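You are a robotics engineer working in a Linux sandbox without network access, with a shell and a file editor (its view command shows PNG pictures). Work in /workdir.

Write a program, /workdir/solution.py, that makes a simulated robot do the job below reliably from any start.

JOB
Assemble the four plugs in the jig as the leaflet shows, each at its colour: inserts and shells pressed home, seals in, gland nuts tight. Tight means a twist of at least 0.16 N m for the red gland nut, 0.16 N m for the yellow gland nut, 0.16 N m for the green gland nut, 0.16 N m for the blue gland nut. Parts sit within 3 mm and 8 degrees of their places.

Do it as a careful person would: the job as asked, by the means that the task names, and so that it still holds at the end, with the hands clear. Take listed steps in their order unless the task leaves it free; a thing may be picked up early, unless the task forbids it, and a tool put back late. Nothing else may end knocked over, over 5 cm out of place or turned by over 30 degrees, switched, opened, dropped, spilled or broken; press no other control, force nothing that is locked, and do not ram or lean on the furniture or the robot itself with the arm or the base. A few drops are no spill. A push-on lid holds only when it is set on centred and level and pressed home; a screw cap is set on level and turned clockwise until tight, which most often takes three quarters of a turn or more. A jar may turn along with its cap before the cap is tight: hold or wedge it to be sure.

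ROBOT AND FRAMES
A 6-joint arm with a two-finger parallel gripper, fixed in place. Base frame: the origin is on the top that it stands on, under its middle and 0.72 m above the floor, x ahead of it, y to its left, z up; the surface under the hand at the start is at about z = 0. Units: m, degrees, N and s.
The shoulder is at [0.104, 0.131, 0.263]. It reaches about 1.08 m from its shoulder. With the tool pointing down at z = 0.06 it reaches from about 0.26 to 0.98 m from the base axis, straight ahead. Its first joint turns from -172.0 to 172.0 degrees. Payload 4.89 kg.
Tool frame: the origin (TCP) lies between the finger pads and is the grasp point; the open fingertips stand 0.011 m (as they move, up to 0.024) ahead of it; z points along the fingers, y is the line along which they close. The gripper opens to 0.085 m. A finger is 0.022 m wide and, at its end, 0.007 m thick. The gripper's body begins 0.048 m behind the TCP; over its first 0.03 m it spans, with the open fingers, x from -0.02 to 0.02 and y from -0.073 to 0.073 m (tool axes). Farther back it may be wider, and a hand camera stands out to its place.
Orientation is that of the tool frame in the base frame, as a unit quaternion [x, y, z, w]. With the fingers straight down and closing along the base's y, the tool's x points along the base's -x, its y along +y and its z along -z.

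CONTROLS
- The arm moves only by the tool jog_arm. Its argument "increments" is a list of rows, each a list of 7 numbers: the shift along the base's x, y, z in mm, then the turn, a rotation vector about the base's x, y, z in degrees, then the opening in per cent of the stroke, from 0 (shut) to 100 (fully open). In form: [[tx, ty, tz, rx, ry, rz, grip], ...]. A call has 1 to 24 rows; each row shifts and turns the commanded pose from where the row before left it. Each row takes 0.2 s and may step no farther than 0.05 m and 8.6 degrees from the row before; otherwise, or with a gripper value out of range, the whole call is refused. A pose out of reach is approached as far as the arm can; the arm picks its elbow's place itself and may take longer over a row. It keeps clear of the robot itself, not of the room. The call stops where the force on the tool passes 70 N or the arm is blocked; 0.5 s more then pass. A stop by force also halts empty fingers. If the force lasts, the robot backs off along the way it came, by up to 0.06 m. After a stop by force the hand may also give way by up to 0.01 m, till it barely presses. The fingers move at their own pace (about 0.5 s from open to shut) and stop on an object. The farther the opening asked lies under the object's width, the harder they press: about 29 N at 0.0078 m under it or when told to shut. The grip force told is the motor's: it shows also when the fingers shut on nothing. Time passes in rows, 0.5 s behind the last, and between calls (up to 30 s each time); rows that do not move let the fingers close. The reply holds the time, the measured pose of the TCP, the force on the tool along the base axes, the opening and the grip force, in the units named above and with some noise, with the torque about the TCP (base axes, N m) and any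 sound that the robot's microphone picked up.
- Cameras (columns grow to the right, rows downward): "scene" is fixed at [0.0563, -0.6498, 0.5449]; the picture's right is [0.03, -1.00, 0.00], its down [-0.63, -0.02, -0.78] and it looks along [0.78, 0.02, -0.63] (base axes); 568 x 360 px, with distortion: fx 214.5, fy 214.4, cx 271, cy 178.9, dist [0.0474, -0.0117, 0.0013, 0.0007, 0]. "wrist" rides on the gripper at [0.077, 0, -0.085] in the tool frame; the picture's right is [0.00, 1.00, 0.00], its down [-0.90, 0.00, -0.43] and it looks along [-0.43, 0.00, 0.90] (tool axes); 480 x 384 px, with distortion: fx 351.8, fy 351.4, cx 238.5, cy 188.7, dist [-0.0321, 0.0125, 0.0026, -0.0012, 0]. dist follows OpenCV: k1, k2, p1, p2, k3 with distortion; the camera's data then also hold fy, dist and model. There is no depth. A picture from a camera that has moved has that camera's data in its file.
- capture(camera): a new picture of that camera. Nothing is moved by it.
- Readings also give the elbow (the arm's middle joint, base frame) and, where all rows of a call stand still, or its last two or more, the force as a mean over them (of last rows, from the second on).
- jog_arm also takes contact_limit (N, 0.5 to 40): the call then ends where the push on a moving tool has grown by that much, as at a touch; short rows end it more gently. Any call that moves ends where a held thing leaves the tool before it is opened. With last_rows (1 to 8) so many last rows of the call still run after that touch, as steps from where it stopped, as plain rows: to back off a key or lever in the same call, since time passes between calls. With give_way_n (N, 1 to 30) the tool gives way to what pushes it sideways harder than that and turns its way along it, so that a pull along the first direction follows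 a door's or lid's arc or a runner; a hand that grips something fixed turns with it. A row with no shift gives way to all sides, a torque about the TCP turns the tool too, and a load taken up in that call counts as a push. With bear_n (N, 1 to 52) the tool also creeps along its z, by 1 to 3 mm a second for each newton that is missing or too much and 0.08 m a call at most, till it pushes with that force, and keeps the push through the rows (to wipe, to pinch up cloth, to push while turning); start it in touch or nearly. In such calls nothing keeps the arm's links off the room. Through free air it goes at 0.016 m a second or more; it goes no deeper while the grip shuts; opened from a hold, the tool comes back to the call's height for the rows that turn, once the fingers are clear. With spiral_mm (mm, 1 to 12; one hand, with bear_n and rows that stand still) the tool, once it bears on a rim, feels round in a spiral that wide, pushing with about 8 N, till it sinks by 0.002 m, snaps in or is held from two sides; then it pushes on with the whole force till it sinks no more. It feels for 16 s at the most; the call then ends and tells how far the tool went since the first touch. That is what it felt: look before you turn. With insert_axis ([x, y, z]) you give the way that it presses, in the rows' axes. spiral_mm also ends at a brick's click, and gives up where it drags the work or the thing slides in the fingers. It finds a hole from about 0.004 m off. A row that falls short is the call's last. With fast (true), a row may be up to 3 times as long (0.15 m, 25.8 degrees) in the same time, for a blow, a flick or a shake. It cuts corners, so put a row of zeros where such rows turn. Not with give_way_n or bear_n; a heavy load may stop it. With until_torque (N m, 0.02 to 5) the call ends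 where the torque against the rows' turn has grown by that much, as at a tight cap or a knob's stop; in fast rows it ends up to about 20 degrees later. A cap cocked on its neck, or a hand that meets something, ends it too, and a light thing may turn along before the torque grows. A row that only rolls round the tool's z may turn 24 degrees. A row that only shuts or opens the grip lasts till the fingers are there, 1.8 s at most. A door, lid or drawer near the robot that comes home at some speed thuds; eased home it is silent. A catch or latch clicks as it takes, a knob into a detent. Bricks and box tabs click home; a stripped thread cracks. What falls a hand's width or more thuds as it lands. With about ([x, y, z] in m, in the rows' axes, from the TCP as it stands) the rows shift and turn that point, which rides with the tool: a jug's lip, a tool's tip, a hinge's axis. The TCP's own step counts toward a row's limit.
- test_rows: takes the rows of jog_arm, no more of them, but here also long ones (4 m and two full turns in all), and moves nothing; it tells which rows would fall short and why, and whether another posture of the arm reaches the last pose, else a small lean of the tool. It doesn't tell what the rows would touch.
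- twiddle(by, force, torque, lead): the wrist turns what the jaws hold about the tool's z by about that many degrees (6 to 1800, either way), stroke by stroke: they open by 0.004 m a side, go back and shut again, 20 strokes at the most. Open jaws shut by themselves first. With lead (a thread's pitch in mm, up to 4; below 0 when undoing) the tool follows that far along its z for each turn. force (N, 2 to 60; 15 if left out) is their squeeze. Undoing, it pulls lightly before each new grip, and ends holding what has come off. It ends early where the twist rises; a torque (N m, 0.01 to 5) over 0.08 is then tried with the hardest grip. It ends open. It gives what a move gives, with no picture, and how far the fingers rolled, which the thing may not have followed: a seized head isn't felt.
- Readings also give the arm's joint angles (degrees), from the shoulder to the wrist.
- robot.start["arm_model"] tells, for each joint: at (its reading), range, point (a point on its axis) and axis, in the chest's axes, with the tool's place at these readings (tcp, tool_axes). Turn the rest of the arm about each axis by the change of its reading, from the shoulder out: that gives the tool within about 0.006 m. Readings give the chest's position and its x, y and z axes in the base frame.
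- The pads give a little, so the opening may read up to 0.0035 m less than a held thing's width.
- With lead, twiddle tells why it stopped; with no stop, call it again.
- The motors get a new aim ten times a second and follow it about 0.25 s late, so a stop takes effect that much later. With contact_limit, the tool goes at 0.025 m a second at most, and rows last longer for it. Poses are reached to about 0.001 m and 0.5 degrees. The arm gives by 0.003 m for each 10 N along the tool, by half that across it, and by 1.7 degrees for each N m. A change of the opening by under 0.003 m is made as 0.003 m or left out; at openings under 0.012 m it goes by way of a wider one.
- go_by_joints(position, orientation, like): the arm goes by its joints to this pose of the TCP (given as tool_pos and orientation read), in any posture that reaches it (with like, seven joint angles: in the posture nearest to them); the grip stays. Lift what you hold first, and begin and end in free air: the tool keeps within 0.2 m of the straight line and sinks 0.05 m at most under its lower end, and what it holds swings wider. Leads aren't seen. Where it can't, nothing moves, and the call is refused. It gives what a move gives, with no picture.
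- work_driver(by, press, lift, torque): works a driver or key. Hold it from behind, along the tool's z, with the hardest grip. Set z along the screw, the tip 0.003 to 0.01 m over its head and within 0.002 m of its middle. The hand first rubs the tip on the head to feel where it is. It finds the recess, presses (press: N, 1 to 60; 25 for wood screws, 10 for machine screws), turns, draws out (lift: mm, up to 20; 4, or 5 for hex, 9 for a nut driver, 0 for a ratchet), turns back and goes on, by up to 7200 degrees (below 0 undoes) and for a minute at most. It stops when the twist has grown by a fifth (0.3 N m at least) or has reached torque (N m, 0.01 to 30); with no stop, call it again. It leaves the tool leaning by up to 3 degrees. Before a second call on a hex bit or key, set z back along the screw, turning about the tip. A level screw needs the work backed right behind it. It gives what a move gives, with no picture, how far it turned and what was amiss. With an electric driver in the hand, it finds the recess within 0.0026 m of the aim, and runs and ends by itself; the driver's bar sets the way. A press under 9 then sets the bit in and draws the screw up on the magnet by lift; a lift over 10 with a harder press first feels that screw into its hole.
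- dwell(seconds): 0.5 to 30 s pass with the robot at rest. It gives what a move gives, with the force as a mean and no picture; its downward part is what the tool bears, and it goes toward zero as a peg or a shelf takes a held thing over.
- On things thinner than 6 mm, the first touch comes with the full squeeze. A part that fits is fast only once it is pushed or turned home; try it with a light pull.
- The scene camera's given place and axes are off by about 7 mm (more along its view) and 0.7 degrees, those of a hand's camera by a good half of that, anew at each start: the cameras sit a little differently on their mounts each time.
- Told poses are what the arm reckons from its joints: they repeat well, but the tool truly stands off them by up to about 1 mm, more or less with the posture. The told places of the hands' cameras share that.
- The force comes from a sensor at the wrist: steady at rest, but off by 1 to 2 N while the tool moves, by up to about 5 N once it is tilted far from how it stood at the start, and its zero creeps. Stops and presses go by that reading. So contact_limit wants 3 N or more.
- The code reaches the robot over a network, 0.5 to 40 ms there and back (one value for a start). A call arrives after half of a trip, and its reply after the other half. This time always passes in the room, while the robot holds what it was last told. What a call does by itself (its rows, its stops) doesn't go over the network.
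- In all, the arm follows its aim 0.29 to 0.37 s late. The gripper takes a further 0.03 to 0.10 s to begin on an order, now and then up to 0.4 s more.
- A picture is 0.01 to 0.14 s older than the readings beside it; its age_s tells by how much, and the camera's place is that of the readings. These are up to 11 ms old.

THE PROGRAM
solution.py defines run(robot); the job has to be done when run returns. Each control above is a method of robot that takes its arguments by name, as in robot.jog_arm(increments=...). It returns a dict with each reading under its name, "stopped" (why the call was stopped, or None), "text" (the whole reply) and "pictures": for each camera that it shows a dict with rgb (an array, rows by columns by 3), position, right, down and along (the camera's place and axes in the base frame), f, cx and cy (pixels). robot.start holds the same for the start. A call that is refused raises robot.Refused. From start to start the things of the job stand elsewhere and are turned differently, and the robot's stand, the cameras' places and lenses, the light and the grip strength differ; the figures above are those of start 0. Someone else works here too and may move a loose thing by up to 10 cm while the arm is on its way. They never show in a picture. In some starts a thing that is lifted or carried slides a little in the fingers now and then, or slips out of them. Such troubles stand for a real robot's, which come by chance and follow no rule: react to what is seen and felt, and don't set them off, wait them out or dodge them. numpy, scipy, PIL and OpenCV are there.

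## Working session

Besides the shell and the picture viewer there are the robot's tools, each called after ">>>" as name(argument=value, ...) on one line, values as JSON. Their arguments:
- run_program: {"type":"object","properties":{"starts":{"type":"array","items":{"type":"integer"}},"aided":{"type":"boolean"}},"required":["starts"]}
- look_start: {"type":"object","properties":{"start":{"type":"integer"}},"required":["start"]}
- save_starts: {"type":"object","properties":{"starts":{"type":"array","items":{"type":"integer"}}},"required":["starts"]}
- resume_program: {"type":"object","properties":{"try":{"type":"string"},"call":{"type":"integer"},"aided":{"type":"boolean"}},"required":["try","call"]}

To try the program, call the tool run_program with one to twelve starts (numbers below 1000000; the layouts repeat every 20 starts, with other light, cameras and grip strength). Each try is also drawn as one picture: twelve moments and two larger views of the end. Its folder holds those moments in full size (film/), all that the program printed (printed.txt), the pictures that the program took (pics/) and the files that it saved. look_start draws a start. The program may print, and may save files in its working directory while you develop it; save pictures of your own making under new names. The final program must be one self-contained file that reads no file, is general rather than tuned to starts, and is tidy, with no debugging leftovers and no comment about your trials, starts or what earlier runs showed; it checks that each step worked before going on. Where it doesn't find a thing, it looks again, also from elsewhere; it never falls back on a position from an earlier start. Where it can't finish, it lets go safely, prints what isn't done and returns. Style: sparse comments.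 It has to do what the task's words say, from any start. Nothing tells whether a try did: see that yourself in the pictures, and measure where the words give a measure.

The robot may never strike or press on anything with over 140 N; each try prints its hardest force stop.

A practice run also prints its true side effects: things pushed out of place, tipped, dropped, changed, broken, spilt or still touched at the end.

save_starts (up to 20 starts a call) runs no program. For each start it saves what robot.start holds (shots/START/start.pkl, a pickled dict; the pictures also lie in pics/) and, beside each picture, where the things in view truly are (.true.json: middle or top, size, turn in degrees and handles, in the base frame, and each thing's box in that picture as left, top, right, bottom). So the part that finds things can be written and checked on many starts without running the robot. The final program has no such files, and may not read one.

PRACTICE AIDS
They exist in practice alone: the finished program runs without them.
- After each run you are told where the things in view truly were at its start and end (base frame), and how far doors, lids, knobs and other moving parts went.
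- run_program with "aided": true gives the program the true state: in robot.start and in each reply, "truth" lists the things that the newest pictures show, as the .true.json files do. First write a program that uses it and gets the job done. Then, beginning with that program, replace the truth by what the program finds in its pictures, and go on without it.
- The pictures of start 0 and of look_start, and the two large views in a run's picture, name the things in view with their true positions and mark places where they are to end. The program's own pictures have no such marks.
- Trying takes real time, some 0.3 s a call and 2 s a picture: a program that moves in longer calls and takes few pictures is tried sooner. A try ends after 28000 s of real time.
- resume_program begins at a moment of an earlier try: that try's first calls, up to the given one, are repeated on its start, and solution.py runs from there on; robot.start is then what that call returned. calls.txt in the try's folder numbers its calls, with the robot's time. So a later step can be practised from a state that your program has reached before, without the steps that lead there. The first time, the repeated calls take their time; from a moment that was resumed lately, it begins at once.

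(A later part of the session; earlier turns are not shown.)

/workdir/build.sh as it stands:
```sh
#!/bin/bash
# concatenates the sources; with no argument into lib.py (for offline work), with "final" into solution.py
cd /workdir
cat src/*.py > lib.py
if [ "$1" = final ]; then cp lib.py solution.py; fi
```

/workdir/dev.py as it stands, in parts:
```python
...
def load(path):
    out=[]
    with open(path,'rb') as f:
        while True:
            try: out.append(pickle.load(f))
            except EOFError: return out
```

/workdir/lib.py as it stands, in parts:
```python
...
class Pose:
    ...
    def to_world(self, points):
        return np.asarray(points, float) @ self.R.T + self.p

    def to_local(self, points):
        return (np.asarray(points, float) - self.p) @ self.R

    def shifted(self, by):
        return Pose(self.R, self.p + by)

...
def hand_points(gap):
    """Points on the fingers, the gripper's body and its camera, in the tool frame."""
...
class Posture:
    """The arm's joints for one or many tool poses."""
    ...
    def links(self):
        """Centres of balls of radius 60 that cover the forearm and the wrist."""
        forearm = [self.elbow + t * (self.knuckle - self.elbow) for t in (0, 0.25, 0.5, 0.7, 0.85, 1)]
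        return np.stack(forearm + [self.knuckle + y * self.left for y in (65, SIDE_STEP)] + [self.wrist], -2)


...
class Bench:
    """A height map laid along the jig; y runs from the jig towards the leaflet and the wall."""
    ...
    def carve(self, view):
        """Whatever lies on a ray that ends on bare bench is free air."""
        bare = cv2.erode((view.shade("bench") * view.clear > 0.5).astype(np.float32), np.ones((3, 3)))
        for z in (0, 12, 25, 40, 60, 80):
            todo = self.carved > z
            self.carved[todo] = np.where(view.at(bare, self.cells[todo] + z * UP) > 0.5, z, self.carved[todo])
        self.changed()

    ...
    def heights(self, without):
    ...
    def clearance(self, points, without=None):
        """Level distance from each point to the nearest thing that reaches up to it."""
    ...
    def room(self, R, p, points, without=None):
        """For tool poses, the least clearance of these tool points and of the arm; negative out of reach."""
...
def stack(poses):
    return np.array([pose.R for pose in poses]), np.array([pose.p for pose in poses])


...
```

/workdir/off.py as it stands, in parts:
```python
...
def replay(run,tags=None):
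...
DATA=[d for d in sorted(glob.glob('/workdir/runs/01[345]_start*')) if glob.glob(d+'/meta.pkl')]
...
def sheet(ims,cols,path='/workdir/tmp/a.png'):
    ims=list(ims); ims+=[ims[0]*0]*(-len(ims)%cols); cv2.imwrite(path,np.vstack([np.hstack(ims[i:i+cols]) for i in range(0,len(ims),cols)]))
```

View /workdir/start0/pics/000_scene.png

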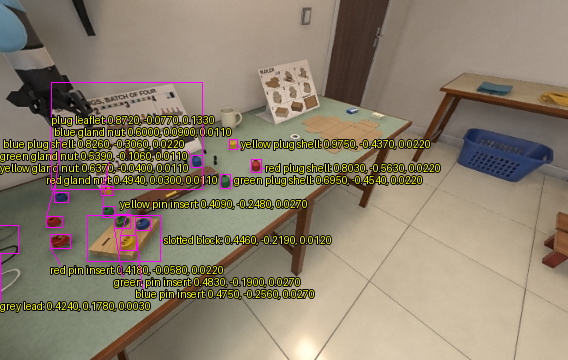

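```bash
cd /workdir; cat tmp/d1.py; cat tmp/m1.py; ls runs; python3 -c "
import pickle
m=pickle.load(open('runs/014_start11/meta.pkl','rb'))
for k,t in m['T'].items(): print(k,t)
"
```

```text
import sys; sys.path.insert(0,'/workdir')
from off import *
for d in DATA[int(sys.argv[1])::2]:
    meta,V=replay(d,lambda r:r['tag'] in('jig','survey')); b=Bench(Pose(*meta['jig'])); t0=time.time()
    cells=b.frame.to_world(np.array([level_grid((0,50),(520,350),4,z) for z in(9,21,35)]))
    F=sightings(V,COLOURS+('black',),cells); t1=time.time(); out=[]
    T=list(meta['T'].values()); hit=set()
    for c,P in F.items():
        for p in P:
            ts=[t for t in T if (t['name'].startswith(c) and t['name'].split()[-1] in SH) or (c=='black' and 'seal' in t['name'])]
            t=min(ts,key=lambda t:np.linalg.norm(np.array(t['centre'])*1000-p)); e=np.linalg.norm((np.array(t['centre'])*1000-p)[:2])
            if e<15: hit.add(id(t))
            else: out.append(c[:3]+str(b.frame.to_local(p).round().astype(int).tolist()))
    print(d[-7:],round(t1-t0,1),len(hit),'missed',[t['name'] for t in T if t['name'].split()[-1] in SH and id(t) not in hit],'false',len(out),' '.join(out)[:420].replace(', ',','))
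import sys; sys.path.insert(0,'/workdir')
from off import *
ims=[]
for d in [DATA[i] for i in (0,1,2,3,4,5,6,7,9)]:
    meta,V=replay(d); b=Bench(Pose(*meta['jig'])); t=time.time()
    for v in V[:15]: b.carve(v)
    t1=time.time(); h=b.heights(None); b.clearance(np.zeros((1,3))); print(d[-11:],b.wall,round(t1-t,2),round(time.time()-t1,2),np.round(V[0].bench_tint*100))
    im=cv2.applyColorMap((np.sqrt(h.clip(0,300)/300)*255).astype(np.uint8).T[::-1],cv2.COLORMAP_JET)
    im=cv2.resize(im,None,fx=.46,fy=.46,interpolation=cv2.INTER_AREA); cv2.putText(im,d[-7:],(5,15),0,.5,(255,255,255)); ims.append(im)
cv2.imwrite('tmp/a.png',np.vstack([np.hstack(ims[i:i+3]) for i in(0,3,6)]))
002_start1
003_start2
004_start2
005_start2
006_start2
007_start2
008_start2
009_start2
010_start2
011_start2
012_start2
013_start0
013_start1
014_start11
014_start12
014_start13
014_start14
014_start15
014_start18
014_start19
014_start2
014_start4
014_start5
014_start8
014_start9
cord seal[0.423, -0.305, 0.009] {'name': 'cord seal', 'centre': [0.423, -0.305, 0.009], 'size': [0.013, 0.013, 0.018], 'yaw': 7.0, 'tilt': 0, 'foot_top_z': [0.0, 0.018]}
cord seal[0.206, -0.379, 0.009] {'name': 'cord seal', 'centre': [0.206, -0.379, 0.009], 'size': [0.013, 0.013, 0.018], 'yaw': -86.0, 'tilt': 0, 'foot_top_z': [0.0, 0.018]}
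red pin insert {'name': 'red pin insert', 'centre': [0.785, -0.311, 0.018], 'size': [0.037, 0.037, 0.044], 'yaw': -172.0, 'tilt': 106, 'foot_top_z': [-0.006, 0.043]}
red plug shell {'name': 'red plug shell', 'centre': [0.162, -0.146, 0.022], 'size': [0.038, 0.038, 0.044], 'yaw': -84.0, 'tilt': 0, 'foot_top_z': [0.0, 0.044]}
red gland nut {'name': 'red gland nut', 'centre': [0.841, -0.42, 0.011], 'size': [0.028, 0.028, 0.022], 'yaw': -33.0, 'tilt': 0, 'foot_top_z': [0.0, 0.022]}
yellow pin insert {'name': 'yellow pin insert', 'centre': [0.88, -0.143, 0.022], 'size': [0.037, 0.037, 0.044], 'yaw': -101.0, 'tilt': 0, 'foot_top_z': [0.0, 0.044]}
yellow plug shell {'name': 'yellow plug shell', 'centre': [0.166, -0.281, 0.022], 'size': [0.038, 0.038, 0.044], 'yaw': -82.0, 'tilt': 0, 'foot_top_z': [0.0, 0.044]}
yellow gland nut {'name': 'yellow gland nut', 'centre': [0.719, -0.292, 0.011], 'size': [0.028, 0.028, 0.022], 'yaw': -146.0, 'tilt': 0, 'foot_top_z': [0.0, 0.022]}
green pin insert {'name': 'green pin insert', 'centre': [0.626, -0.297, 0.022], 'size': [0.037, 0.037, 0.044], 'yaw': -152.0, 'tilt': 0, 'foot_top_z': [0.0, 0.044]}
green plug shell {'name': 'green plug shell', 'centre': [0.368, -0.11, 0.022], 'size': [0.038, 0.038, 0.044], 'yaw': -48.0, 'tilt': 0, 'foot_top_z': [0.0, 0.044]}
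green gland nut {'name': 'green gland nut', 'centre': [0.677, -0.352, 0.011], 'size': [0.028, 0.028, 0.022], 'yaw': 97.0, 'tilt': 0, 'foot_top_z': [0.0, 0.022]}
blue pin insert {'name': 'blue pin insert', 'centre': [0.678, -0.136, 0.027], 'size': [0.037, 0.037, 0.044], 'yaw': -170.0, 'tilt': 0, 'foot_top_z': [0.005, 0.049]}
blue plug shell {'name': 'blue plug shell', 'centre': [0.274, -0.23, 0.022], 'size': [0.038, 0.038, 0.044], 'yaw': -89.0, 'tilt': 0, 'foot_top_z': [0.0, 0.044]}
blue gland nut {'name': 'blue gland nut', 'centre': [0.868, -0.288, 0.011], 'size': [0.028, 0.028, 0.022], 'yaw': -60.0, 'tilt': 0, 'foot_top_z': [0.0, 0.022]}
plug leaflet {'name': 'plug leaflet', 'centre': [0.481, -0.515, 0.133], 'size': [0.42, 0.193, 0.265], 'yaw': 175.0, 'tilt': 0, 'foot_top_z': [0.0, 0.265]}
slotted block {'name': 'slotted block', 'centre': [0.717, -0.162, 0.012], 'size': [0.124, 0.124, 0.024], 'yaw': -170.0, 'tilt': 0, 'foot_top_z': [0.0, 0.024]}
cord seal[0.286, -0.372, 0.009] {'name': 'cord seal', 'centre': [0.286, -0.372, 0.009], 'size': [0.013, 0.013, 0.018], 'yaw': 5.0, 'tilt': 0, 'foot_top_z': [0.0, 0.018]}
cord seal[0.201, -0.463, 0.009] {'name': 'cord seal', 'centre': [0.201, -0.463, 0.009], 'size': [0.013, 0.013, 0.018], 'yaw': -8.0, 'tilt': 0, 'foot_top_z': [0.0, 0.018]}
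white lead {'name': 'white lead', 'centre': [0.976, -0.184, 0.003], 'corners': [[0.913, -0.166, 0.002], [0.913, -0.203, 0.002], [1.057, -0.211, 0.007], [1.059, -0.159, 0.008]], 'top_z': 0.008}
grey lead {'name': 'grey lead', 'centre': [0.976, -0.375, 0.003], 'corners': [[1.059, -0.349, 0.008], [0.912, -0.361, 0.002], [0.91, -0.395, 0.002], [1.058, -0.401, 0.007]], 'top_z': 0.008}
black lead {'name': 'black lead', 'centre': [0.976, -0.279, 0.003], 'corners': [[0.913, -0.261, 0.002], [0.913, -0.298, 0.002], [1.057, -0.306, 0.007], [1.059, -0.254, 0.008]], 'top_z': 0.008}
```

```bash
cd /workdir; ./build.sh
```

```text
(no output)
```

>>> run_program(starts=[2,3,4,6,7,10,16,17,18], aided=true)

```text
start 2: the program ran to its end; ended at 99 s after 91 calls; force stops 0; side effects: none; picture: runs/015_start2/film.png
truly, at the start (base frame, m): cord seal middle [0.372, -0.556, 0.009], turned 122.0 degrees; cord seal middle [0.457, -0.844, 0.009], turned -110.0 degrees; red pin insert middle [0.281, -0.192, 0.027], turned -94.0 degrees; red plug shell middle [0.1, -0.726, 0.022], turned 53.0 degrees; red gland nut middle [0.383, -0.236, 0.011], turned -99.0 degrees; yellow pin insert middle [0.215, -0.187, 0.027], turned -94.0 degrees; yellow plug shell middle [0.281, -0.895, 0.022], turned -96.0 degrees; yellow gland nut middle [0.348, -0.352, 0.011], turned 37.0 degrees; green pin insert middle [0.276, -0.258, 0.027], turned -94.0 degrees; green plug shell middle [0.106, -0.653, 0.022], turned 88.0 degrees; green gland nut middle [0.46, -0.296, 0.011], turned -179.0 degrees; blue pin insert middle [0.243, -0.334, 0.018], turned 175.0 degrees; blue plug shell middle [0.273, -0.718, 0.022], turned -50.0 degrees; blue gland nut middle [0.435, -0.208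, 0.011], turned -174.0 degrees; slotted block middle [0.246, -0.222, 0.012], turned -94.0 degrees; black lead middle [0.279, -0.024, 0.003]
truly, at the end (base frame, m): red pin insert middle [0.281, -0.192, 0.027], turned -94.0 degrees; red gland nut middle [0.383, -0.236, 0.011], turned -99.0 degrees; yellow pin insert middle [0.215, -0.187, 0.027], turned -94.0 degrees; yellow plug shell middle [0.281, -0.895, 0.022], turned -96.0 degrees; yellow gland nut middle [0.348, -0.352, 0.011], turned 37.0 degrees; green pin insert middle [0.276, -0.258, 0.027], turned -94.0 degrees; green gland nut middle [0.46, -0.296, 0.011], turned -179.0 degrees; blue pin insert middle [0.243, -0.334, 0.018], turned 175.0 degrees; blue gland nut middle [0.435, -0.208, 0.011], turned -174.0 degrees; mug middle [0.52, -0.98, 0.048], turned -130.0 degrees; white tape middle [0.18, -1.13, 0.009], turned 130.0 degrees; plug leaflet middle [0.511, -0.55, 0.133], turned -87.0 degrees; brown mailer left lid wing middle [0.185, -1.28, 0.002], turned to 0.0 degrees (shut 90.0, open 0.0); brown mailer left inner wall middle [0.01, -1.191, 0.002], turned to 0.0 degrees (shut 90.0, open 0.0)
truly, parts that move: brown mailer left lid wing turns from 90 (shut) to 0 (open) degrees: 0 at the start, 0 to 0 on the way, 0 at the end; brown mailer left inner wall turns from 90 (shut) to 0 (open) degrees: 0 at the start, 0 to 0 on the way, 0 at the end

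start 3: the program ran to its end; ended at 99 s after 90 calls; force stops 0; side effects: none; picture: runs/015_start3/film.png
truly, at the start (base frame, m): cord seal middle [0.324, -0.77, 0.009], turned -156.0 degrees; cord seal middle [0.373, -0.79, 0.009], turned 169.0 degrees; cord seal middle [0.366, -0.829, 0.009], turned 92.0 degrees; cord seal middle [0.322, -0.944, 0.009], turned -98.0 degrees; red pin insert middle [0.292, -0.263, 0.027], turned -91.0 degrees; red plug shell middle [0.269, -0.775, 0.022], turned -168.0 degrees; red gland nut middle [0.415, -0.3, 0.011], turned 146.0 degrees; yellow pin insert middle [0.265, -0.179, 0.022], turned -106.0 degrees; yellow plug shell middle [0.248, -0.861, 0.022], turned 142.0 degrees; yellow gland nut middle [0.363, -0.417, 0.011], turned -117.0 degrees; green pin insert middle [0.282, -0.362, 0.026], turned -179.0 degrees; green plug shell middle [0.139, -0.755, 0.022], turned 42.0 degrees; green gland nut middle [0.352, -0.295, 0.011], turned -2.0 degrees; blue pin insert middle [0.225, -0.328, 0.027], turned -91.0 degrees; blue plug shell middle [0.351, -0.671, 0.022], turned 21.0 degrees; blue gland nut middle [0.464, -0.232, 0.011], turned 116.0 degrees
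truly, at the end (base frame, m): cord seal middle [0.322, -0.944, 0.009], turned -98.0 degrees; red plug shell middle [0.269, -0.775, 0.022], turned -168.0 degrees; red gland nut middle [0.415, -0.3, 0.011], turned 146.0 degrees; yellow plug shell middle [0.248, -0.861, 0.022], turned 142.0 degrees; yellow gland nut middle [0.363, -0.417, 0.011], turned -117.0 degrees; green plug shell middle [0.139, -0.755, 0.022], turned 42.0 degrees; green gland nut middle [0.352, -0.295, 0.011], turned -2.0 degrees; blue plug shell middle [0.351, -0.671, 0.022], turned 21.0 degrees; blue gland nut middle [0.464, -0.232, 0.011], turned 116.0 degrees; white tape middle [0.23, -1.18, 0.009], turned 130.0 degrees; mug middle [0.57, -1.03, 0.048], turned -130.0 degrees; plug leaflet middle [0.554, -0.537, 0.133], turned -91.0 degrees; brown mailer left inner wall middle [0.06, -1.241, 0.002], turned to 0.0 degrees (shut 90.0, open 0.0)
truly, parts that move: brown mailer left inner wall turns from 90 (shut) to 0 (open) degrees: 0 at the start, 0 to 0 on the way, 0 at the end

start 4: the program ran to its end; ended at 93 s after 120 calls; force stops 0; side effects: none; picture: runs/015_start4/film.png
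truly, at the start (base frame, m): cord seal middle [0.41, -0.36, 0.009], turned -46.0 degrees; cord seal middle [0.153, -0.275, 0.009], turned 39.0 degrees; cord seal middle [0.28, -0.351, 0.009], turned -109.0 degrees; cord seal middle [0.177, -0.402, 0.009], turned -94.0 degrees; red pin insert middle [0.694, -0.296, 0.027], turned 160.0 degrees; red plug shell middle [0.222, -0.063, 0.022], turned -178.0 degrees; red gland nut middle [0.639, -0.395, 0.011], turned 170.0 degrees; yellow pin insert middle [0.787, -0.301, 0.022], turned -85.0 degrees; yellow plug shell middle [0.101, -0.292, 0.022], turned 170.0 degrees; yellow gland nut middle [0.585, -0.372, 0.011], turned -65.0 degrees; green pin insert middle [0.632, -0.273, 0.027], turned 160.0 degrees; green plug shell middle [0.339, -0.186, 0.022], turned 117.0 degrees; green gland nut middle [0.735, -0.425, 0.011], turned -53.0 degrees; blue pin insert middle [0.655, -0.211, 0.027], turned 160.0 degrees; blue plug shell middle [0.227, -0.343, 0.022], turned 16.0 degrees; blue gland nut middle [0.803, -0.41, 0.011], turned -55.0 degrees
truly, at the end (base frame, m): cord seal middle [0.28, -0.351, 0.009], turned -109.0 degrees; cord seal middle [0.177, -0.402, 0.009], turned -94.0 degrees; red pin insert middle [0.694, -0.296, 0.027], turned 160.0 degrees; red plug shell middle [0.222, -0.063, 0.022], turned -178.0 degrees; red gland nut middle [0.639, -0.395, 0.011], turned 170.0 degrees; yellow pin insert middle [0.787, -0.301, 0.022], turned -85.0 degrees; yellow gland nut middle [0.585, -0.372, 0.011], turned -65.0 degrees; green pin insert middle [0.632, -0.273, 0.027], turned 160.0 degrees; green plug shell middle [0.339, -0.186, 0.022], turned 117.0 degrees; green gland nut middle [0.735, -0.425, 0.011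], turned -53.0 degrees; blue pin insert middle [0.655, -0.211, 0.027], turned 160.0 degrees; blue plug shell middle [0.227, -0.343, 0.022], turned 16.0 degrees; blue gland nut middle [0.803, -0.41, 0.011], turned -55.0 degrees; plug leaflet middle [0.389, -0.56, 0.133], turned -176.0 degrees

start 6: the program ran to its end; ended at 100 s after 92 calls; force stops 0; side effects: none; picture: runs/015_start6/film.png
truly, at the start (base frame, m): cord seal middle [0.412, -0.745, 0.009], turned -70.0 degrees; cord seal middle [0.42, -0.695, 0.009], turned -71.0 degrees; cord seal middle [0.375, -0.858, 0.009], turned 97.0 degrees; cord seal middle [0.366, -0.812, 0.009], turned 167.0 degrees; red pin insert middle [0.25, -0.278, 0.027], turned -95.0 degrees; red plug shell middle [0.221, -0.89, 0.022], turned 126.0 degrees; red gland nut middle [0.491, -0.401, 0.011], turned -100.0 degrees; yellow pin insert middle [0.373, -0.222, 0.022], turned -142.0 degrees; yellow plug shell middle [0.374, -0.943, 0.022], turned 87.0 degrees; yellow gland nut middle [0.32, -0.367, 0.011], turned -29.0 degrees; green pin insert middle [0.263, -0.377, 0.026], turned -172.0 degrees; green plug shell middle [0.117, -0.658, 0.022], turned 149.0 degrees; green gland nut middle [0.42, -0.372, 0.011], turned -101.0 degrees; blue pin insert middle [0.179, -0.338, 0.027], turned -95.0 degrees; blue plug shell middle [0.306, -0.763, 0.022], turned 145.0 degrees; blue gland nut middle [0.599, -0.241, 0.011], turned -128.0 degrees
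truly, at the end (base frame, m): cord seal middle [0.375, -0.858, 0.009], turned 97.0 degrees; red pin insert middle [0.25, -0.278, 0.027], turned -95.0 degrees; red plug shell middle [0.221, -0.89, 0.022], turned 126.0 degrees; yellow plug shell middle [0.374, -0.943, 0.022], turned 87.0 degrees; yellow gland nut middle [0.32, -0.367, 0.011], turned -29.0 degrees; green pin insert middle [0.263, -0.377, 0.026], turned -172.0 degrees; green plug shell middle [0.117, -0.658, 0.022], turned 149.0 degrees; blue pin insert middle [0.179, -0.338, 0.027], turned -95.0 degrees; blue plug shell middle [0.306, -0.763, 0.022], turned 145.0 degrees; blue gland nut middle [0.599, -0.241, 0.011], turned -128.0 degrees; mug middle [0.57, -1.03, 0.048], turned -130.0 degrees; plug leaflet middle [0.565, -0.675, 0.133], turned -85.0 degrees; white tape middle [0.23, -1.18, 0.009], turned 130.0 degrees

start 7: the program ran to its end; ended at 95 s after 88 calls; force stops 0; side effects: none; picture: runs/015_start7/film.png
truly, at the start (base frame, m): cord seal middle [0.802, -0.313, 0.009], turned -160.0 degrees; cord seal middle [0.826, -0.455, 0.009], turned 132.0 degrees; red pin insert middle [0.455, 0.008, 0.022], turned -86.0 degrees; red plug shell middle [0.63, -0.562, 0.022], turned -12.0 degrees; red gland nut middle [0.542, 0.034, 0.011], turned 109.0 degrees; yellow pin insert middle [0.306, -0.111, 0.022], turned -47.0 degrees; yellow plug shell middle [0.889, -0.515, 0.022], turned -101.0 degrees; yellow gland nut middle [0.58, -0.064, 0.011], turned -176.0 degrees; green pin insert middle [0.495, -0.154, 0.027], turned -45.0 degrees; green plug shell middle [0.749, -0.543, 0.022], turned 22.0 degrees; green gland nut middle [0.586, 0.087, 0.011], turned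 -41.0 degrees; blue pin insert middle [0.448, -0.201, 0.027], turned -45.0 degrees; blue plug shell middle [0.859, -0.395, 0.022], turned -30.0 degrees; blue gland nut middle [0.641, 0.073, 0.011], turned 121.0 degrees; slotted block middle [0.448, -0.154, 0.012], turned -45.0 degrees
truly, at the end (base frame, m): cord seal middle [0.802, -0.313, 0.009], turned -160.0 degrees; cord seal middle [0.826, -0.455, 0.009], turned 132.0 degrees; cord seal middle [0.958, -0.509, 0.009], turned 50.0 degrees; red pin insert middle [0.455, 0.008, 0.022], turned -86.0 degrees; red plug shell middle [0.63, -0.562, 0.022], turned -12.0 degrees; red gland nut middle [0.542, 0.034, 0.011], turned 109.0 degrees; yellow pin insert middle [0.306, -0.111, 0.022], turned -47.0 degrees; yellow plug shell middle [0.889, -0.515, 0.022], turned -101.0 degrees; yellow gland nut middle [0.58, -0.064, 0.011], turned -176.0 degrees; green pin insert middle [0.495, -0.154, 0.027], turned -45.0 degrees; green plug shell middle [0.749, -0.543, 0.022], turned 22.0 degrees; green gland nut middle [0.586, 0.087, 0.011], turned -41.0 degrees; blue pin insert middle [0.448, -0.201, 0.027], turned -45.0 degrees; blue plug shell middle [0.859, -0.395, 0.022], turned -30.0 degrees; blue gland nut middle [0.641, 0.073, 0.011], turned 121.0 degrees; white tape middle [1.068, -0.742, 0.009], turned 175.0 degrees

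start 10: the program ran to its end; ended at 102 s after 90 calls; force stops 0; side effects: none; picture: runs/015_start10/film.png
truly, at the start (base frame, m): cord seal middle [0.424, -0.662, 0.009], turned -86.0 degrees; cord seal middle [0.298, -0.819, 0.009], turned -60.0 degrees; cord seal middle [0.343, -0.839, 0.009], turned 162.0 degrees; red pin insert middle [0.256, -0.294, 0.027], turned -84.0 degrees; red plug shell middle [0.229, -0.84, 0.022], turned -58.0 degrees; red gland nut middle [0.373, -0.356, 0.011], turned -110.0 degrees; yellow pin insert middle [0.327, -0.203, 0.022], turned -51.0 degrees; yellow plug shell middle [0.265, -0.913, 0.022], turned -82.0 degrees; yellow gland nut middle [0.382, -0.408, 0.011], turned -68.0 degrees; green pin insert middle [0.262, -0.359, 0.027], turned -84.0 degrees; green plug shell middle [0.149, -0.633, 0.022], turned -68.0 degrees; green gland nut middle [0.488, -0.286, 0.011], turned 149.0 degrees; blue pin insert middle [0.196, -0.366, 0.027], turned -84.0 degrees; blue plug shell middle [0.355, -0.767, 0.022], turned -3.0 degrees; blue gland nut middle [0.425, -0.312, 0.011], turned -137.0 degrees; grey lead middle [0.425, -0.074, 0.003]
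truly, at the end (base frame, m): cord seal middle [0.424, -0.662, 0.009], turned -86.0 degrees; red plug shell middle [0.229, -0.84, 0.022], turned -58.0 degrees; red gland nut middle [0.373, -0.356, 0.011], turned -110.0 degrees; yellow plug shell middle [0.265, -0.913, 0.022], turned -82.0 degrees; yellow gland nut middle [0.382, -0.408, 0.011], turned -68.0 degrees; green plug shell middle [0.149, -0.633, 0.022], turned -68.0 degrees; green gland nut middle [0.488, -0.286, 0.011], turned 149.0 degrees; blue pin insert middle [0.196, -0.366, 0.027], turned -84.0 degrees; blue gland nut middle [0.425, -0.312, 0.011], turned -137.0 degrees; white tape middle [0.23, -1.18, 0.009], turned 130.0 degrees; mug middle [0.57, -1.03, 0.048], turned -130.0 degrees; plug leaflet middle [0.558, -0.58, 0.133], turned -88.0 degrees; brown mailer left inner wall middle [0.06, -1.241, 0.002], turned to 0.0 degrees (shut 90.0, open 0.0)
truly, parts that move: brown mailer left inner wall turns from 90 (shut) to 0 (open) degrees: 0 at the start, 0 to 0 on the way, 0 at the end

start 16: the program ran to its end; ended at 101 s after 90 calls; force stops 0; side effects: none; picture: runs/015_start16/film.png
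truly, at the start (base frame, m): cord seal middle [0.887, -0.32, 0.009], turned 133.0 degrees; cord seal middle [0.835, -0.31, 0.009], turned 12.0 degrees; red pin insert middle [0.38, -0.02, 0.022], turned 17.0 degrees; red plug shell middle [0.611, -0.564, 0.022], turned 118.0 degrees; red gland nut middle [0.718, 0.105, 0.011], turned 19.0 degrees; yellow pin insert middle [0.422, -0.115, 0.027], turned -38.0 degrees; yellow plug shell middle [0.897, -0.475, 0.022], turned -174.0 degrees; yellow gland nut middle [0.594, -0.082, 0.011], turned -53.0 degrees; green pin insert middle [0.514, -0.103, 0.027], turned -38.0 degrees; green plug shell middle [0.802, -0.458, 0.022], turned -159.0 degrees; green gland nut middle [0.637, 0.006, 0.011], turned 157.0 degrees; blue pin insert middle [0.474, -0.155, 0.027], turned -38.0 degrees; blue plug shell middle [0.835, -0.372, 0.022], turned 45.0 degrees; blue gland nut middle [0.502, 0.064, 0.011], turned 179.0 degrees; slotted block middle [0.468, -0.109, 0.012], turned -38.0 degrees; grey lead middle [0.424, 0.178, 0.003]
truly, at the end (base frame, m): cord seal middle [0.967, -0.427, 0.009], turned 170.0 degrees; cord seal middle [0.916, -0.421, 0.009], turned -130.0 degrees; red pin insert middle [0.38, -0.02, 0.022], turned 17.0 degrees; red plug shell middle [0.611, -0.564, 0.022], turned 118.0 degrees; red gland nut middle [0.718, 0.105, 0.011], turned 19.0 degrees; yellow pin insert middle [0.422, -0.115, 0.027], turned -38.0 degrees; yellow plug shell middle [0.897, -0.475, 0.022], turned -174.0 degrees; yellow gland nut middle [0.594, -0.082, 0.011], turned -53.0 degrees; green pin insert middle [0.514, -0.103, 0.027], turned -38.0 degrees; green plug shell middle [0.802, -0.458, 0.022], turned -159.0 degrees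; green gland nut middle [0.637, 0.006, 0.011], turned 157.0 degrees; blue pin insert middle [0.474, -0.155, 0.027], turned -38.0 degrees; blue plug shell middle [0.835, -0.372, 0.022], turned 45.0 degrees; blue gland nut middle [0.502, 0.064, 0.011], turned 179.0 degrees; mug middle [1.202, -0.396, 0.048], turned -85.0 degrees; plug leaflet middle [0.903, -0.101, 0.133], turned -46.0 degrees

start 17: the program ran to its end; ended at 108 s after 92 calls; force stops 0; side effects: none; picture: runs/015_start17/film.png
truly, at the start (base frame, m): cord seal middle [0.875, -0.393, 0.009], turned 150.0 degrees; cord seal middle [0.933, -0.371, 0.009], turned -12.0 degrees; cord seal middle [0.959, -0.487, 0.009], turned 51.0 degrees; red pin insert middle [0.376, -0.095, 0.027], turned -13.0 degrees; red plug shell middle [0.694, -0.568, 0.022], turned -137.0 degrees; red gland nut middle [0.672, 0.049, 0.011], turned -137.0 degrees; yellow pin insert middle [0.361, -0.16, 0.027], turned -13.0 degrees; yellow plug shell middle [0.896, -0.474, 0.022], turned -76.0 degrees; yellow gland nut middle [0.616, -0.066, 0.011], turned -142.0 degrees; green pin insert middle [0.44, -0.11, 0.027], turned -13.0 degrees; green plug shell middle [0.815, -0.426, 0.022], turned 70.0 degrees; green gland nut middle [0.546, -0.065, 0.011], turned -149.0 degrees; blue pin insert middle [0.426, -0.174, 0.027], turned -13.0 degrees; blue plug shell middle [0.836, -0.346, 0.022], turned -61.0 degrees; blue gland nut middle [0.58, 0.113, 0.011], turned 107.0 degrees; slotted block middle [0.401, -0.135, 0.012], turned -13.0 degrees
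truly, at the end (base frame, m): cord seal middle [0.875, -0.393, 0.009], turned 150.0 degrees; cord seal middle [0.933, -0.371, 0.009], turned -12.0 degrees; cord seal middle [0.959, -0.487, 0.009], turned 51.0 degrees; red pin insert middle [0.376, -0.095, 0.027], turned -13.0 degrees; red plug shell middle [0.694, -0.568, 0.022], turned -137.0 degrees; red gland nut middle [0.672, 0.049, 0.011], turned -137.0 degrees; yellow pin insert middle [0.361, -0.16, 0.027], turned -13.0 degrees; yellow plug shell middle [0.896, -0.474, 0.022], turned -76.0 degrees; yellow gland nut middle [0.616, -0.066, 0.011], turned -142.0 degrees; green pin insert middle [0.44, -0.11, 0.027], turned -13.0 degrees; green plug shell middle [0.815, -0.426, 0.022], turned 70.0 degrees; green gland nut middle [0.546, -0.065, 0.011], turned -149.0 degrees; blue pin insert middle [0.426, -0.174, 0.027], turned -13.0 degrees; blue plug shell middle [0.836, -0.346, 0.022], turned -61.0 degrees; blue gland nut middle [0.58, 0.113, 0.011], turned 107.0 degrees; mug middle [1.202, -0.396, 0.048], turned -85.0 degrees

start 18: the program ran to its end; ended at 95 s after 79 calls; force stops 0; side effects: none; picture: runs/015_start18/film.png
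truly, at the start (base frame, m): cord seal middle [0.352, -0.643, 0.009], turned 98.0 degrees; cord seal middle [0.314, -0.66, 0.009], turned -55.0 degrees; cord seal middle [0.433, -0.773, 0.009], turned 42.0 degrees; cord seal middle [0.334, -0.818, 0.009], turned -143.0 degrees; red pin insert middle [0.309, -0.205, 0.027], turned -104.0 degrees; red plug shell middle [0.264, -0.91, 0.022], turned -103.0 degrees; red gland nut middle [0.5, -0.221, 0.011], turned -162.0 degrees; yellow pin insert middle [0.245, -0.189, 0.027], turned -104.0 degrees; yellow plug shell middle [0.249, -0.773, 0.022], turned -46.0 degrees; yellow gland nut middle [0.416, -0.312, 0.011], turned -90.0 degrees; green pin insert middle [0.293, -0.269, 0.027], turned -104.0 degrees; green plug shell middle [0.198, -0.664, 0.022], turned -59.0 degrees; green gland nut middle [0.414, -0.261, 0.011], turned 43.0 degrees; blue pin insert middle [0.161, -0.331, 0.019], turned 163.0 degrees; blue plug shell middle [0.406, -0.66, 0.022], turned -29.0 degrees; blue gland nut middle [0.402, -0.09, 0.011], turned 174.0 degrees
truly, at the end (base frame, m): cord seal middle [0.352, -0.643, 0.009], turned 98.0 degrees; cord seal middle [0.314, -0.66, 0.009], turned -55.0 degrees; cord seal middle [0.433, -0.773, 0.009], turned 42.0 degrees; cord seal middle [0.334, -0.818, 0.009], turned -143.0 degrees; red pin insert middle [0.309, -0.205, 0.027], turned -104.0 degrees; red plug shell middle [0.264, -0.91, 0.022], turned -103.0 degrees; red gland nut middle [0.5, -0.221, 0.011], turned -162.0 degrees; yellow pin insert middle [0.245, -0.189, 0.027], turned -104.0 degrees; yellow plug shell middle [0.249, -0.773, 0.022], turned -46.0 degrees; yellow gland nut middle [0.416, -0.312, 0.011], turned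 -90.0 degrees; green pin insert middle [0.293, -0.269, 0.027], turned -104.0 degrees; green plug shell middle [0.198, -0.664, 0.022], turned -59.0 degrees; green gland nut middle [0.414, -0.261, 0.011], turned 43.0 degrees; blue pin insert middle [0.161, -0.331, 0.019], turned 163.0 degrees; blue plug shell middle [0.406, -0.66, 0.022], turned -29.0 degrees; blue gland nut middle [0.402, -0.09, 0.011], turned 174.0 degrees
```

```bash
cd /workdir; grep -c . runs/015*/log.txt; grep -n "NO VIEW\|Traceback\|Trouble\|REFUSED\|real" runs/015*/log.txt | cut -c1-200; grep -c "short" runs/015*/log.txt; grep -h "^jig" runs/015*/log.txt | cut -c1-110
cat > tmp/m1.py <<'E'
import sys; sys.path.insert(0,'/workdir')
from off import *
ims=[]
for d in DATA:
    meta,V=replay(d,lambda r:r['tag'] in('jig','survey')); b=Bench(Pose(*meta['jig'])); t=time.time()
    for v in V[:15]: b.carve(v)
    t1=time.time(); h=b.heights(None)
    im=cv2.applyColorMap((np.sqrt(h.clip(0,300)/300)*255).astype(np.uint8).T[::-1],cv2.COLORMAP_JET)
    im=cv2.resize(im,None,fx=.32,fy=.32,interpolation=cv2.INTER_AREA); cv2.putText(im,d[-7:],(5,15),0,.5,(255,255,255)); ims.append(im)
sheet(ims,4)
E
python3 tmp/m1.py
```

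```text
runs/015_start10/log.txt:63
runs/015_start16/log.txt:63
runs/015_start17/log.txt:65
runs/015_start18/log.txt:58
runs/015_start2/log.txt:64
runs/015_start3/log.txt:63
runs/015_start4/log.txt:95
runs/015_start6/log.txt:65
runs/015_start7/log.txt:61
runs/015_start10/log.txt:63:real 1798175996.9259584 95.79697608947754
runs/015_start16/log.txt:63:real 1798175996.9101334 92.38421630859375
runs/015_start17/log.txt:65:real 1798175989.8403375 97.2208526134491
runs/015_start18/log.txt:56:NO VIEW cord seal
runs/015_start18/log.txt:57:NO VIEW red plug shell
runs/015_start18/log.txt:58:real 1798176014.2313666 85.55031824111938
runs/015_start2/log.txt:64:real 1798176036.6220124 86.62042689323425
runs/015_start3/log.txt:63:real 1798175996.9730608 92.27767562866211
runs/015_start4/log.txt:95:real 1798176018.275284 85.16200995445251
runs/015_start6/log.txt:65:real 1798176019.5238705 88.3624017238617
runs/015_start7/log.txt:61:real 1798176020.228313 83.43867468833923
runs/015_start10/log.txt:0
runs/015_start16/log.txt:0
runs/015_start17/log.txt:0
runs/015_start18/log.txt:0
runs/015_start2/log.txt:0
runs/015_start3/log.txt:0
runs/015_start4/log.txt:36
runs/015_start6/log.txt:0
runs/015_start7/log.txt:0
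jig [ 259.9 -570.2   26.4] -89.67735878423879 [-4.4  1.   1.1] [-3.2  0.9 -8.4] {'red': array([ 259.2, -459.2,
jig [ 657.8 -289.4   26.5] -45.31207078919533 [ 3.   0.5 -2.3] [-0.9  0.1  1.7] {'red': array([ 579.8, -210.5,
jig [ 657.4 -289.6   26. ] -44.98259410086881 [ 2.5  0.6 -4.7] [-1.  -1.9  6. ] {'red': array([ 578.9, -211.1,
jig [ 260.  -470.5   26. ] -89.8146755994358 [-1.   0.9  0.3] [0.1 0.9 2.3] {'red': array([ 259.6, -359.5,   2
jig [ 209.9 -519.5   26.2] -90.17066189369407 [ 1.5 -0.8 -6.7] [-2.5 -0.8  0.6] {'red': array([ 210.2, -408.5,
jig [ 260.1 -570.4   25.8] -89.9495258902987 [-5.2 -5.3  3.7] [-0.6  2.3 -0.2] {'red': array([ 260. , -459.4, 
jig [ 429.8 -259.9   25.9] -179.6801917020295 [ 1.1 -2.9 -0.4] [ 1.4  0.3 -1.7] {'red': array([ 540.8, -259.3,
jig [ 260.5 -570.4   25.8] -90.16741302678251 [-0.7  2.9  1.4] [0.9 4.6 1.5] {'red': array([ 260.8, -459.4,   
jig [ 657.4 -289.8   25.6] -44.77948480674383 [ 0.4 -0.2 10. ] [ 0.6  0.2 -0.8] {'red': array([ 578.6, -211.7,
```

View /workdir/tmp/a.png

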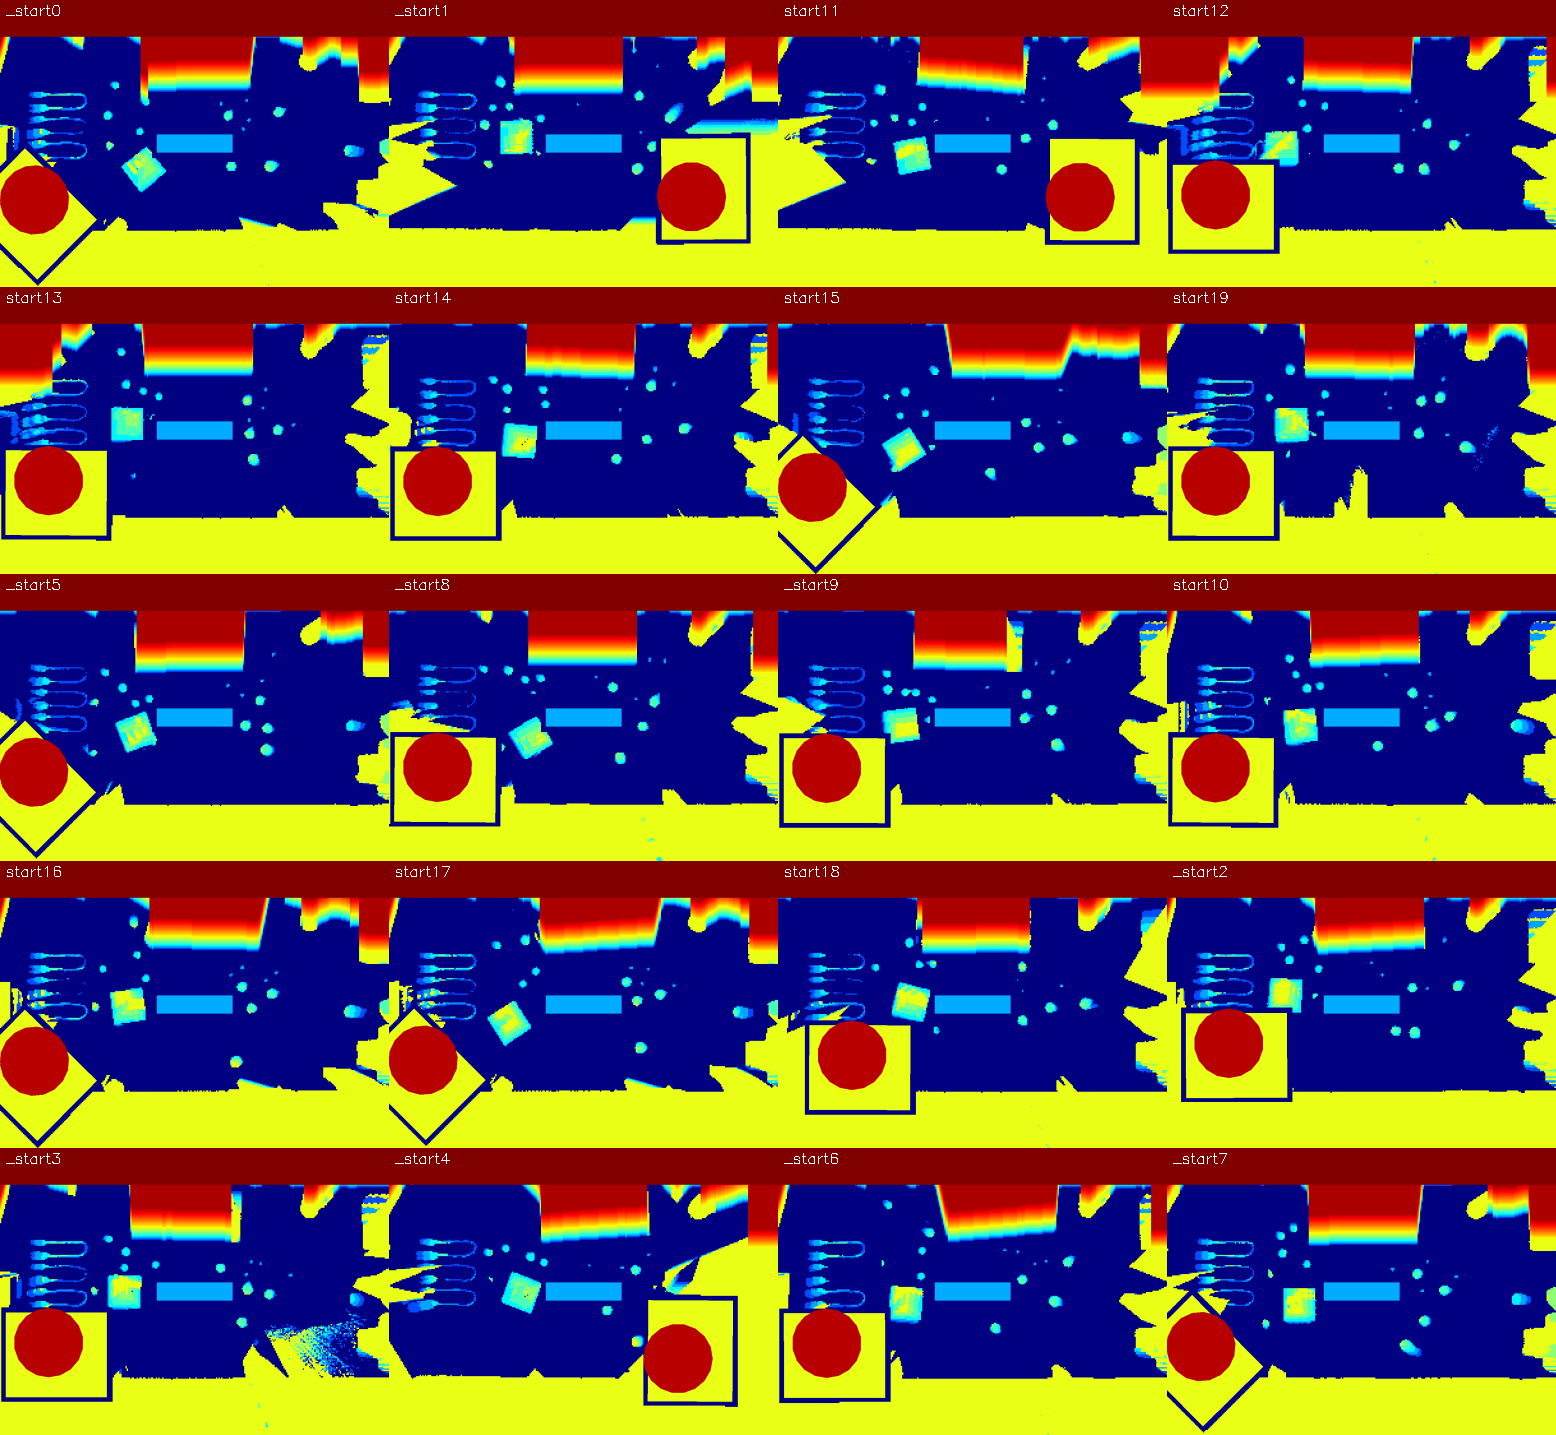

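```bash
cd /workdir; tail -8 runs/015_start18/log.txt | cut -c1-220; echo; sed -n 28,80p runs/015_start4/log.txt | cut -c1-200 | awk '!/short/ || ++n%6==1'
```

```text
73 capture blue pin insert
75 t=92 jog 16  [ 496.4 -214.   104.3] F [-1.1, 0.4, 0.0] T [-0.05, -0.12, 0.0] gap 85.1 0.0 j6 19.7 
76 capture red gland nut
78 t=95 jog 11  [ 516.9 -205.8  101.4] F [-1.8, -0.1, -0.8] T [-0.02, -0.17, 0.05] gap 85.1 0.1 j6 106.5 
79 capture red gland nut
NO VIEW cord seal
NO VIEW red plug shell
real 1798176014.2313666 85.55031824111938

39 capture survey
40 test_rows short: row 3, 4, 5, 6 (row 3: the arm would meet the robot's body; short by 0.004 m and 0.0 degrees; no clear posture reaches the last pose from here)
46 test_rows short: row 5, 6 (row 5: the arm would meet the robot's body; short by 0.024 m and 4.0 degrees; no clear posture reaches the last pose from here; it does with the tool turned by [-8.0, 29.
52 test_rows short: row 3, 4, 5, 6, 7 (row 3: the arm would meet the robot's body; short by 0.035 m and 3.0 degrees; no clear posture reaches the last pose from here; it does with the tool turned by [
58 test_rows short: row 3, 4, 5, 6 (row 3: the arm would meet the robot's body; short by 0.011 m and 1.0 degrees; another posture of the arm reaches the last pose)
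64 test_rows short: row 3, 4, 5, 6, 7, 8 (row 3: the arm would meet the robot's body; short by 0.026 m and 1.0 degrees; no clear posture reaches the last pose from here)
70 test_rows short: row 3, 4, 5, 6 (row 3: the arm would meet the robot's body; short by 0.019 m and 1.0 degrees; no clear posture reaches the last pose from here; it does with the tool turned by [-14
77 t=49 jog 10  [ 309.  -104.8  271.6] F [0.0, -0.1, 0.5] T [0.02, -0.01, 0.01] gap 85.1 0.2 j6 39.3 
78 capture survey
80 t=52 jog 12  [ 689.3 -306.9  122.7] F [0.2, 0.7, 1.1] T [-0.1, 0.02, 0.01] gap 85.1 0.0 j6 69.0 
81 capture red pin insert
83 t=57 jog 17  [ 715.8 -300.7  120.4] F [-0.2, 0.2, 1.6] T [-0.03, -0.12, 0.0] gap 85.1 0.2 j6 163.2 
84 capture red pin insert
86 t=59 jog 4  [ 776.7 -296.6  118.2] F [-0.3, 0.0, -0.1] T [0.0, -0.04, 0.01] gap 85.1 0.1 j6 162.8 
87 capture yellow pin insert
89 t=62 jog 14  [ 785.5 -295.2  117.7] F [0.5, 0.1, 0.9] T [0.0, 0.06, 0.01] gap 85.1 0.0 j6 61.0 
90 capture yellow pin insert
92 t=64 jog 5  [ 633.4 -284.2  122. ] F [0.5, 0.5, 0.1] T [-0.06, 0.08, 0.01] gap 85.1 0.2 j6 37.3 
93 capture green pin insert
95 t=68 jog 14  [ 637.1 -271.2  122.2] F [0.3, 0.0, 1.1] T [0.01, 0.01, 0.0] gap 85.1 0.2 j6 145.9 
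96 capture green pin insert
98 t=70 jog 3  [ 643.5 -208.7  121.7] F [0.1, 0.3, 0.5] T [-0.04, 0.01, 0.02] gap 85.1 0.1 j6 148.2 
99 capture blue pin insert
```

```bash
cd /workdir; cat > tmp/w1.py <<'E'
import sys; sys.path.insert(0,'/workdir')
from off import *
d='/workdir/runs/015_start18'
meta,V=replay(d); b=Bench(Pose(*meta['jig']))
for v in V: b.carve(v)
a=V[-1].tool; print(b.frame.to_local(a.p), b.frame.R.T@a.axis, b.frame.R.T@a.R[:,0], Posture(a.R,a.p).roll)
pts=hand_points(85)
for dz in (0,10,20,30,60,100):
    for dy in (0,-30,-60,-100,-160):
        q=a.shifted(b.frame.R@[0,dy,dz]); R,p=stack([q]); P=Posture(R,p)
        print(dz,dy,b.room(R,p,pts),b.clearance(q.to_world(pts)).min().round(1),P.in_reach,end=' | ')
    print()
print(b.frame.to_local(Posture(a.R,a.p).links()))
E
python3 tmp/w1.py
```

```text
[-263.9  257.8  101.4] [ 0.3 -0.3 -0.9] [-0.7  0.7 -0.4] 106.63831578642606
0 0 [14.4] 14.4 [ True] | 0 -30 [14.4] 14.4 [ True] | 0 -60 [14.9] 14.9 [ True] | 0 -100 [38.6] 38.6 [ True] | 0 -160 [52.1] 52.1 [ True] | 
10 0 [14.4] 14.4 [ True] | 10 -30 [14.4] 14.4 [ True] | 10 -60 [14.9] 14.9 [ True] | 10 -100 [38.6] 38.6 [ True] | 10 -160 [52.1] 52.1 [ True] | 
20 0 [14.4] 14.4 [ True] | 20 -30 [14.4] 14.4 [ True] | 20 -60 [16.4] 16.4 [ True] | 20 -100 [39.9] 39.9 [ True] | 20 -160 [52.1] 52.1 [ True] | 
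30 0 [14.4] 14.4 [ True] | 30 -30 [14.4] 14.4 [ True] | 30 -60 [21.9] 21.9 [ True] | 30 -100 [42.9] 42.9 [ True] | 30 -160 [61.9] 61.9 [ True] | 
60 0 [-9.] 14.4 [ True] | 60 -30 [14.9] 14.9 [ True] | 60 -60 [26.4] 26.4 [ True] | 60 -100 [53.1] 53.1 [ True] | 60 -160 [61.9] 61.9 [ True] | 
100 0 [-9.] 14.4 [ True] | 100 -30 [-9.] 23.1 [ True] | 100 -60 [42.4] 42.4 [ True] | 100 -100 [61.9] 61.9 [ True] | 100 -160 [61.9] 61.9 [ True] | 
[[-380.4  -38.3  646.1]
 [-350.8   13.9  568.6]
 [-321.2   66.1  491.1]
 [-297.6  107.8  429.1]
 [-279.8  139.1  382.6]
 [-262.1  170.5  336.2]
 [-318.6  202.5  336.2]
 [-377.8  236.   336.2]
 [-328.8  322.5  325.4]]
```

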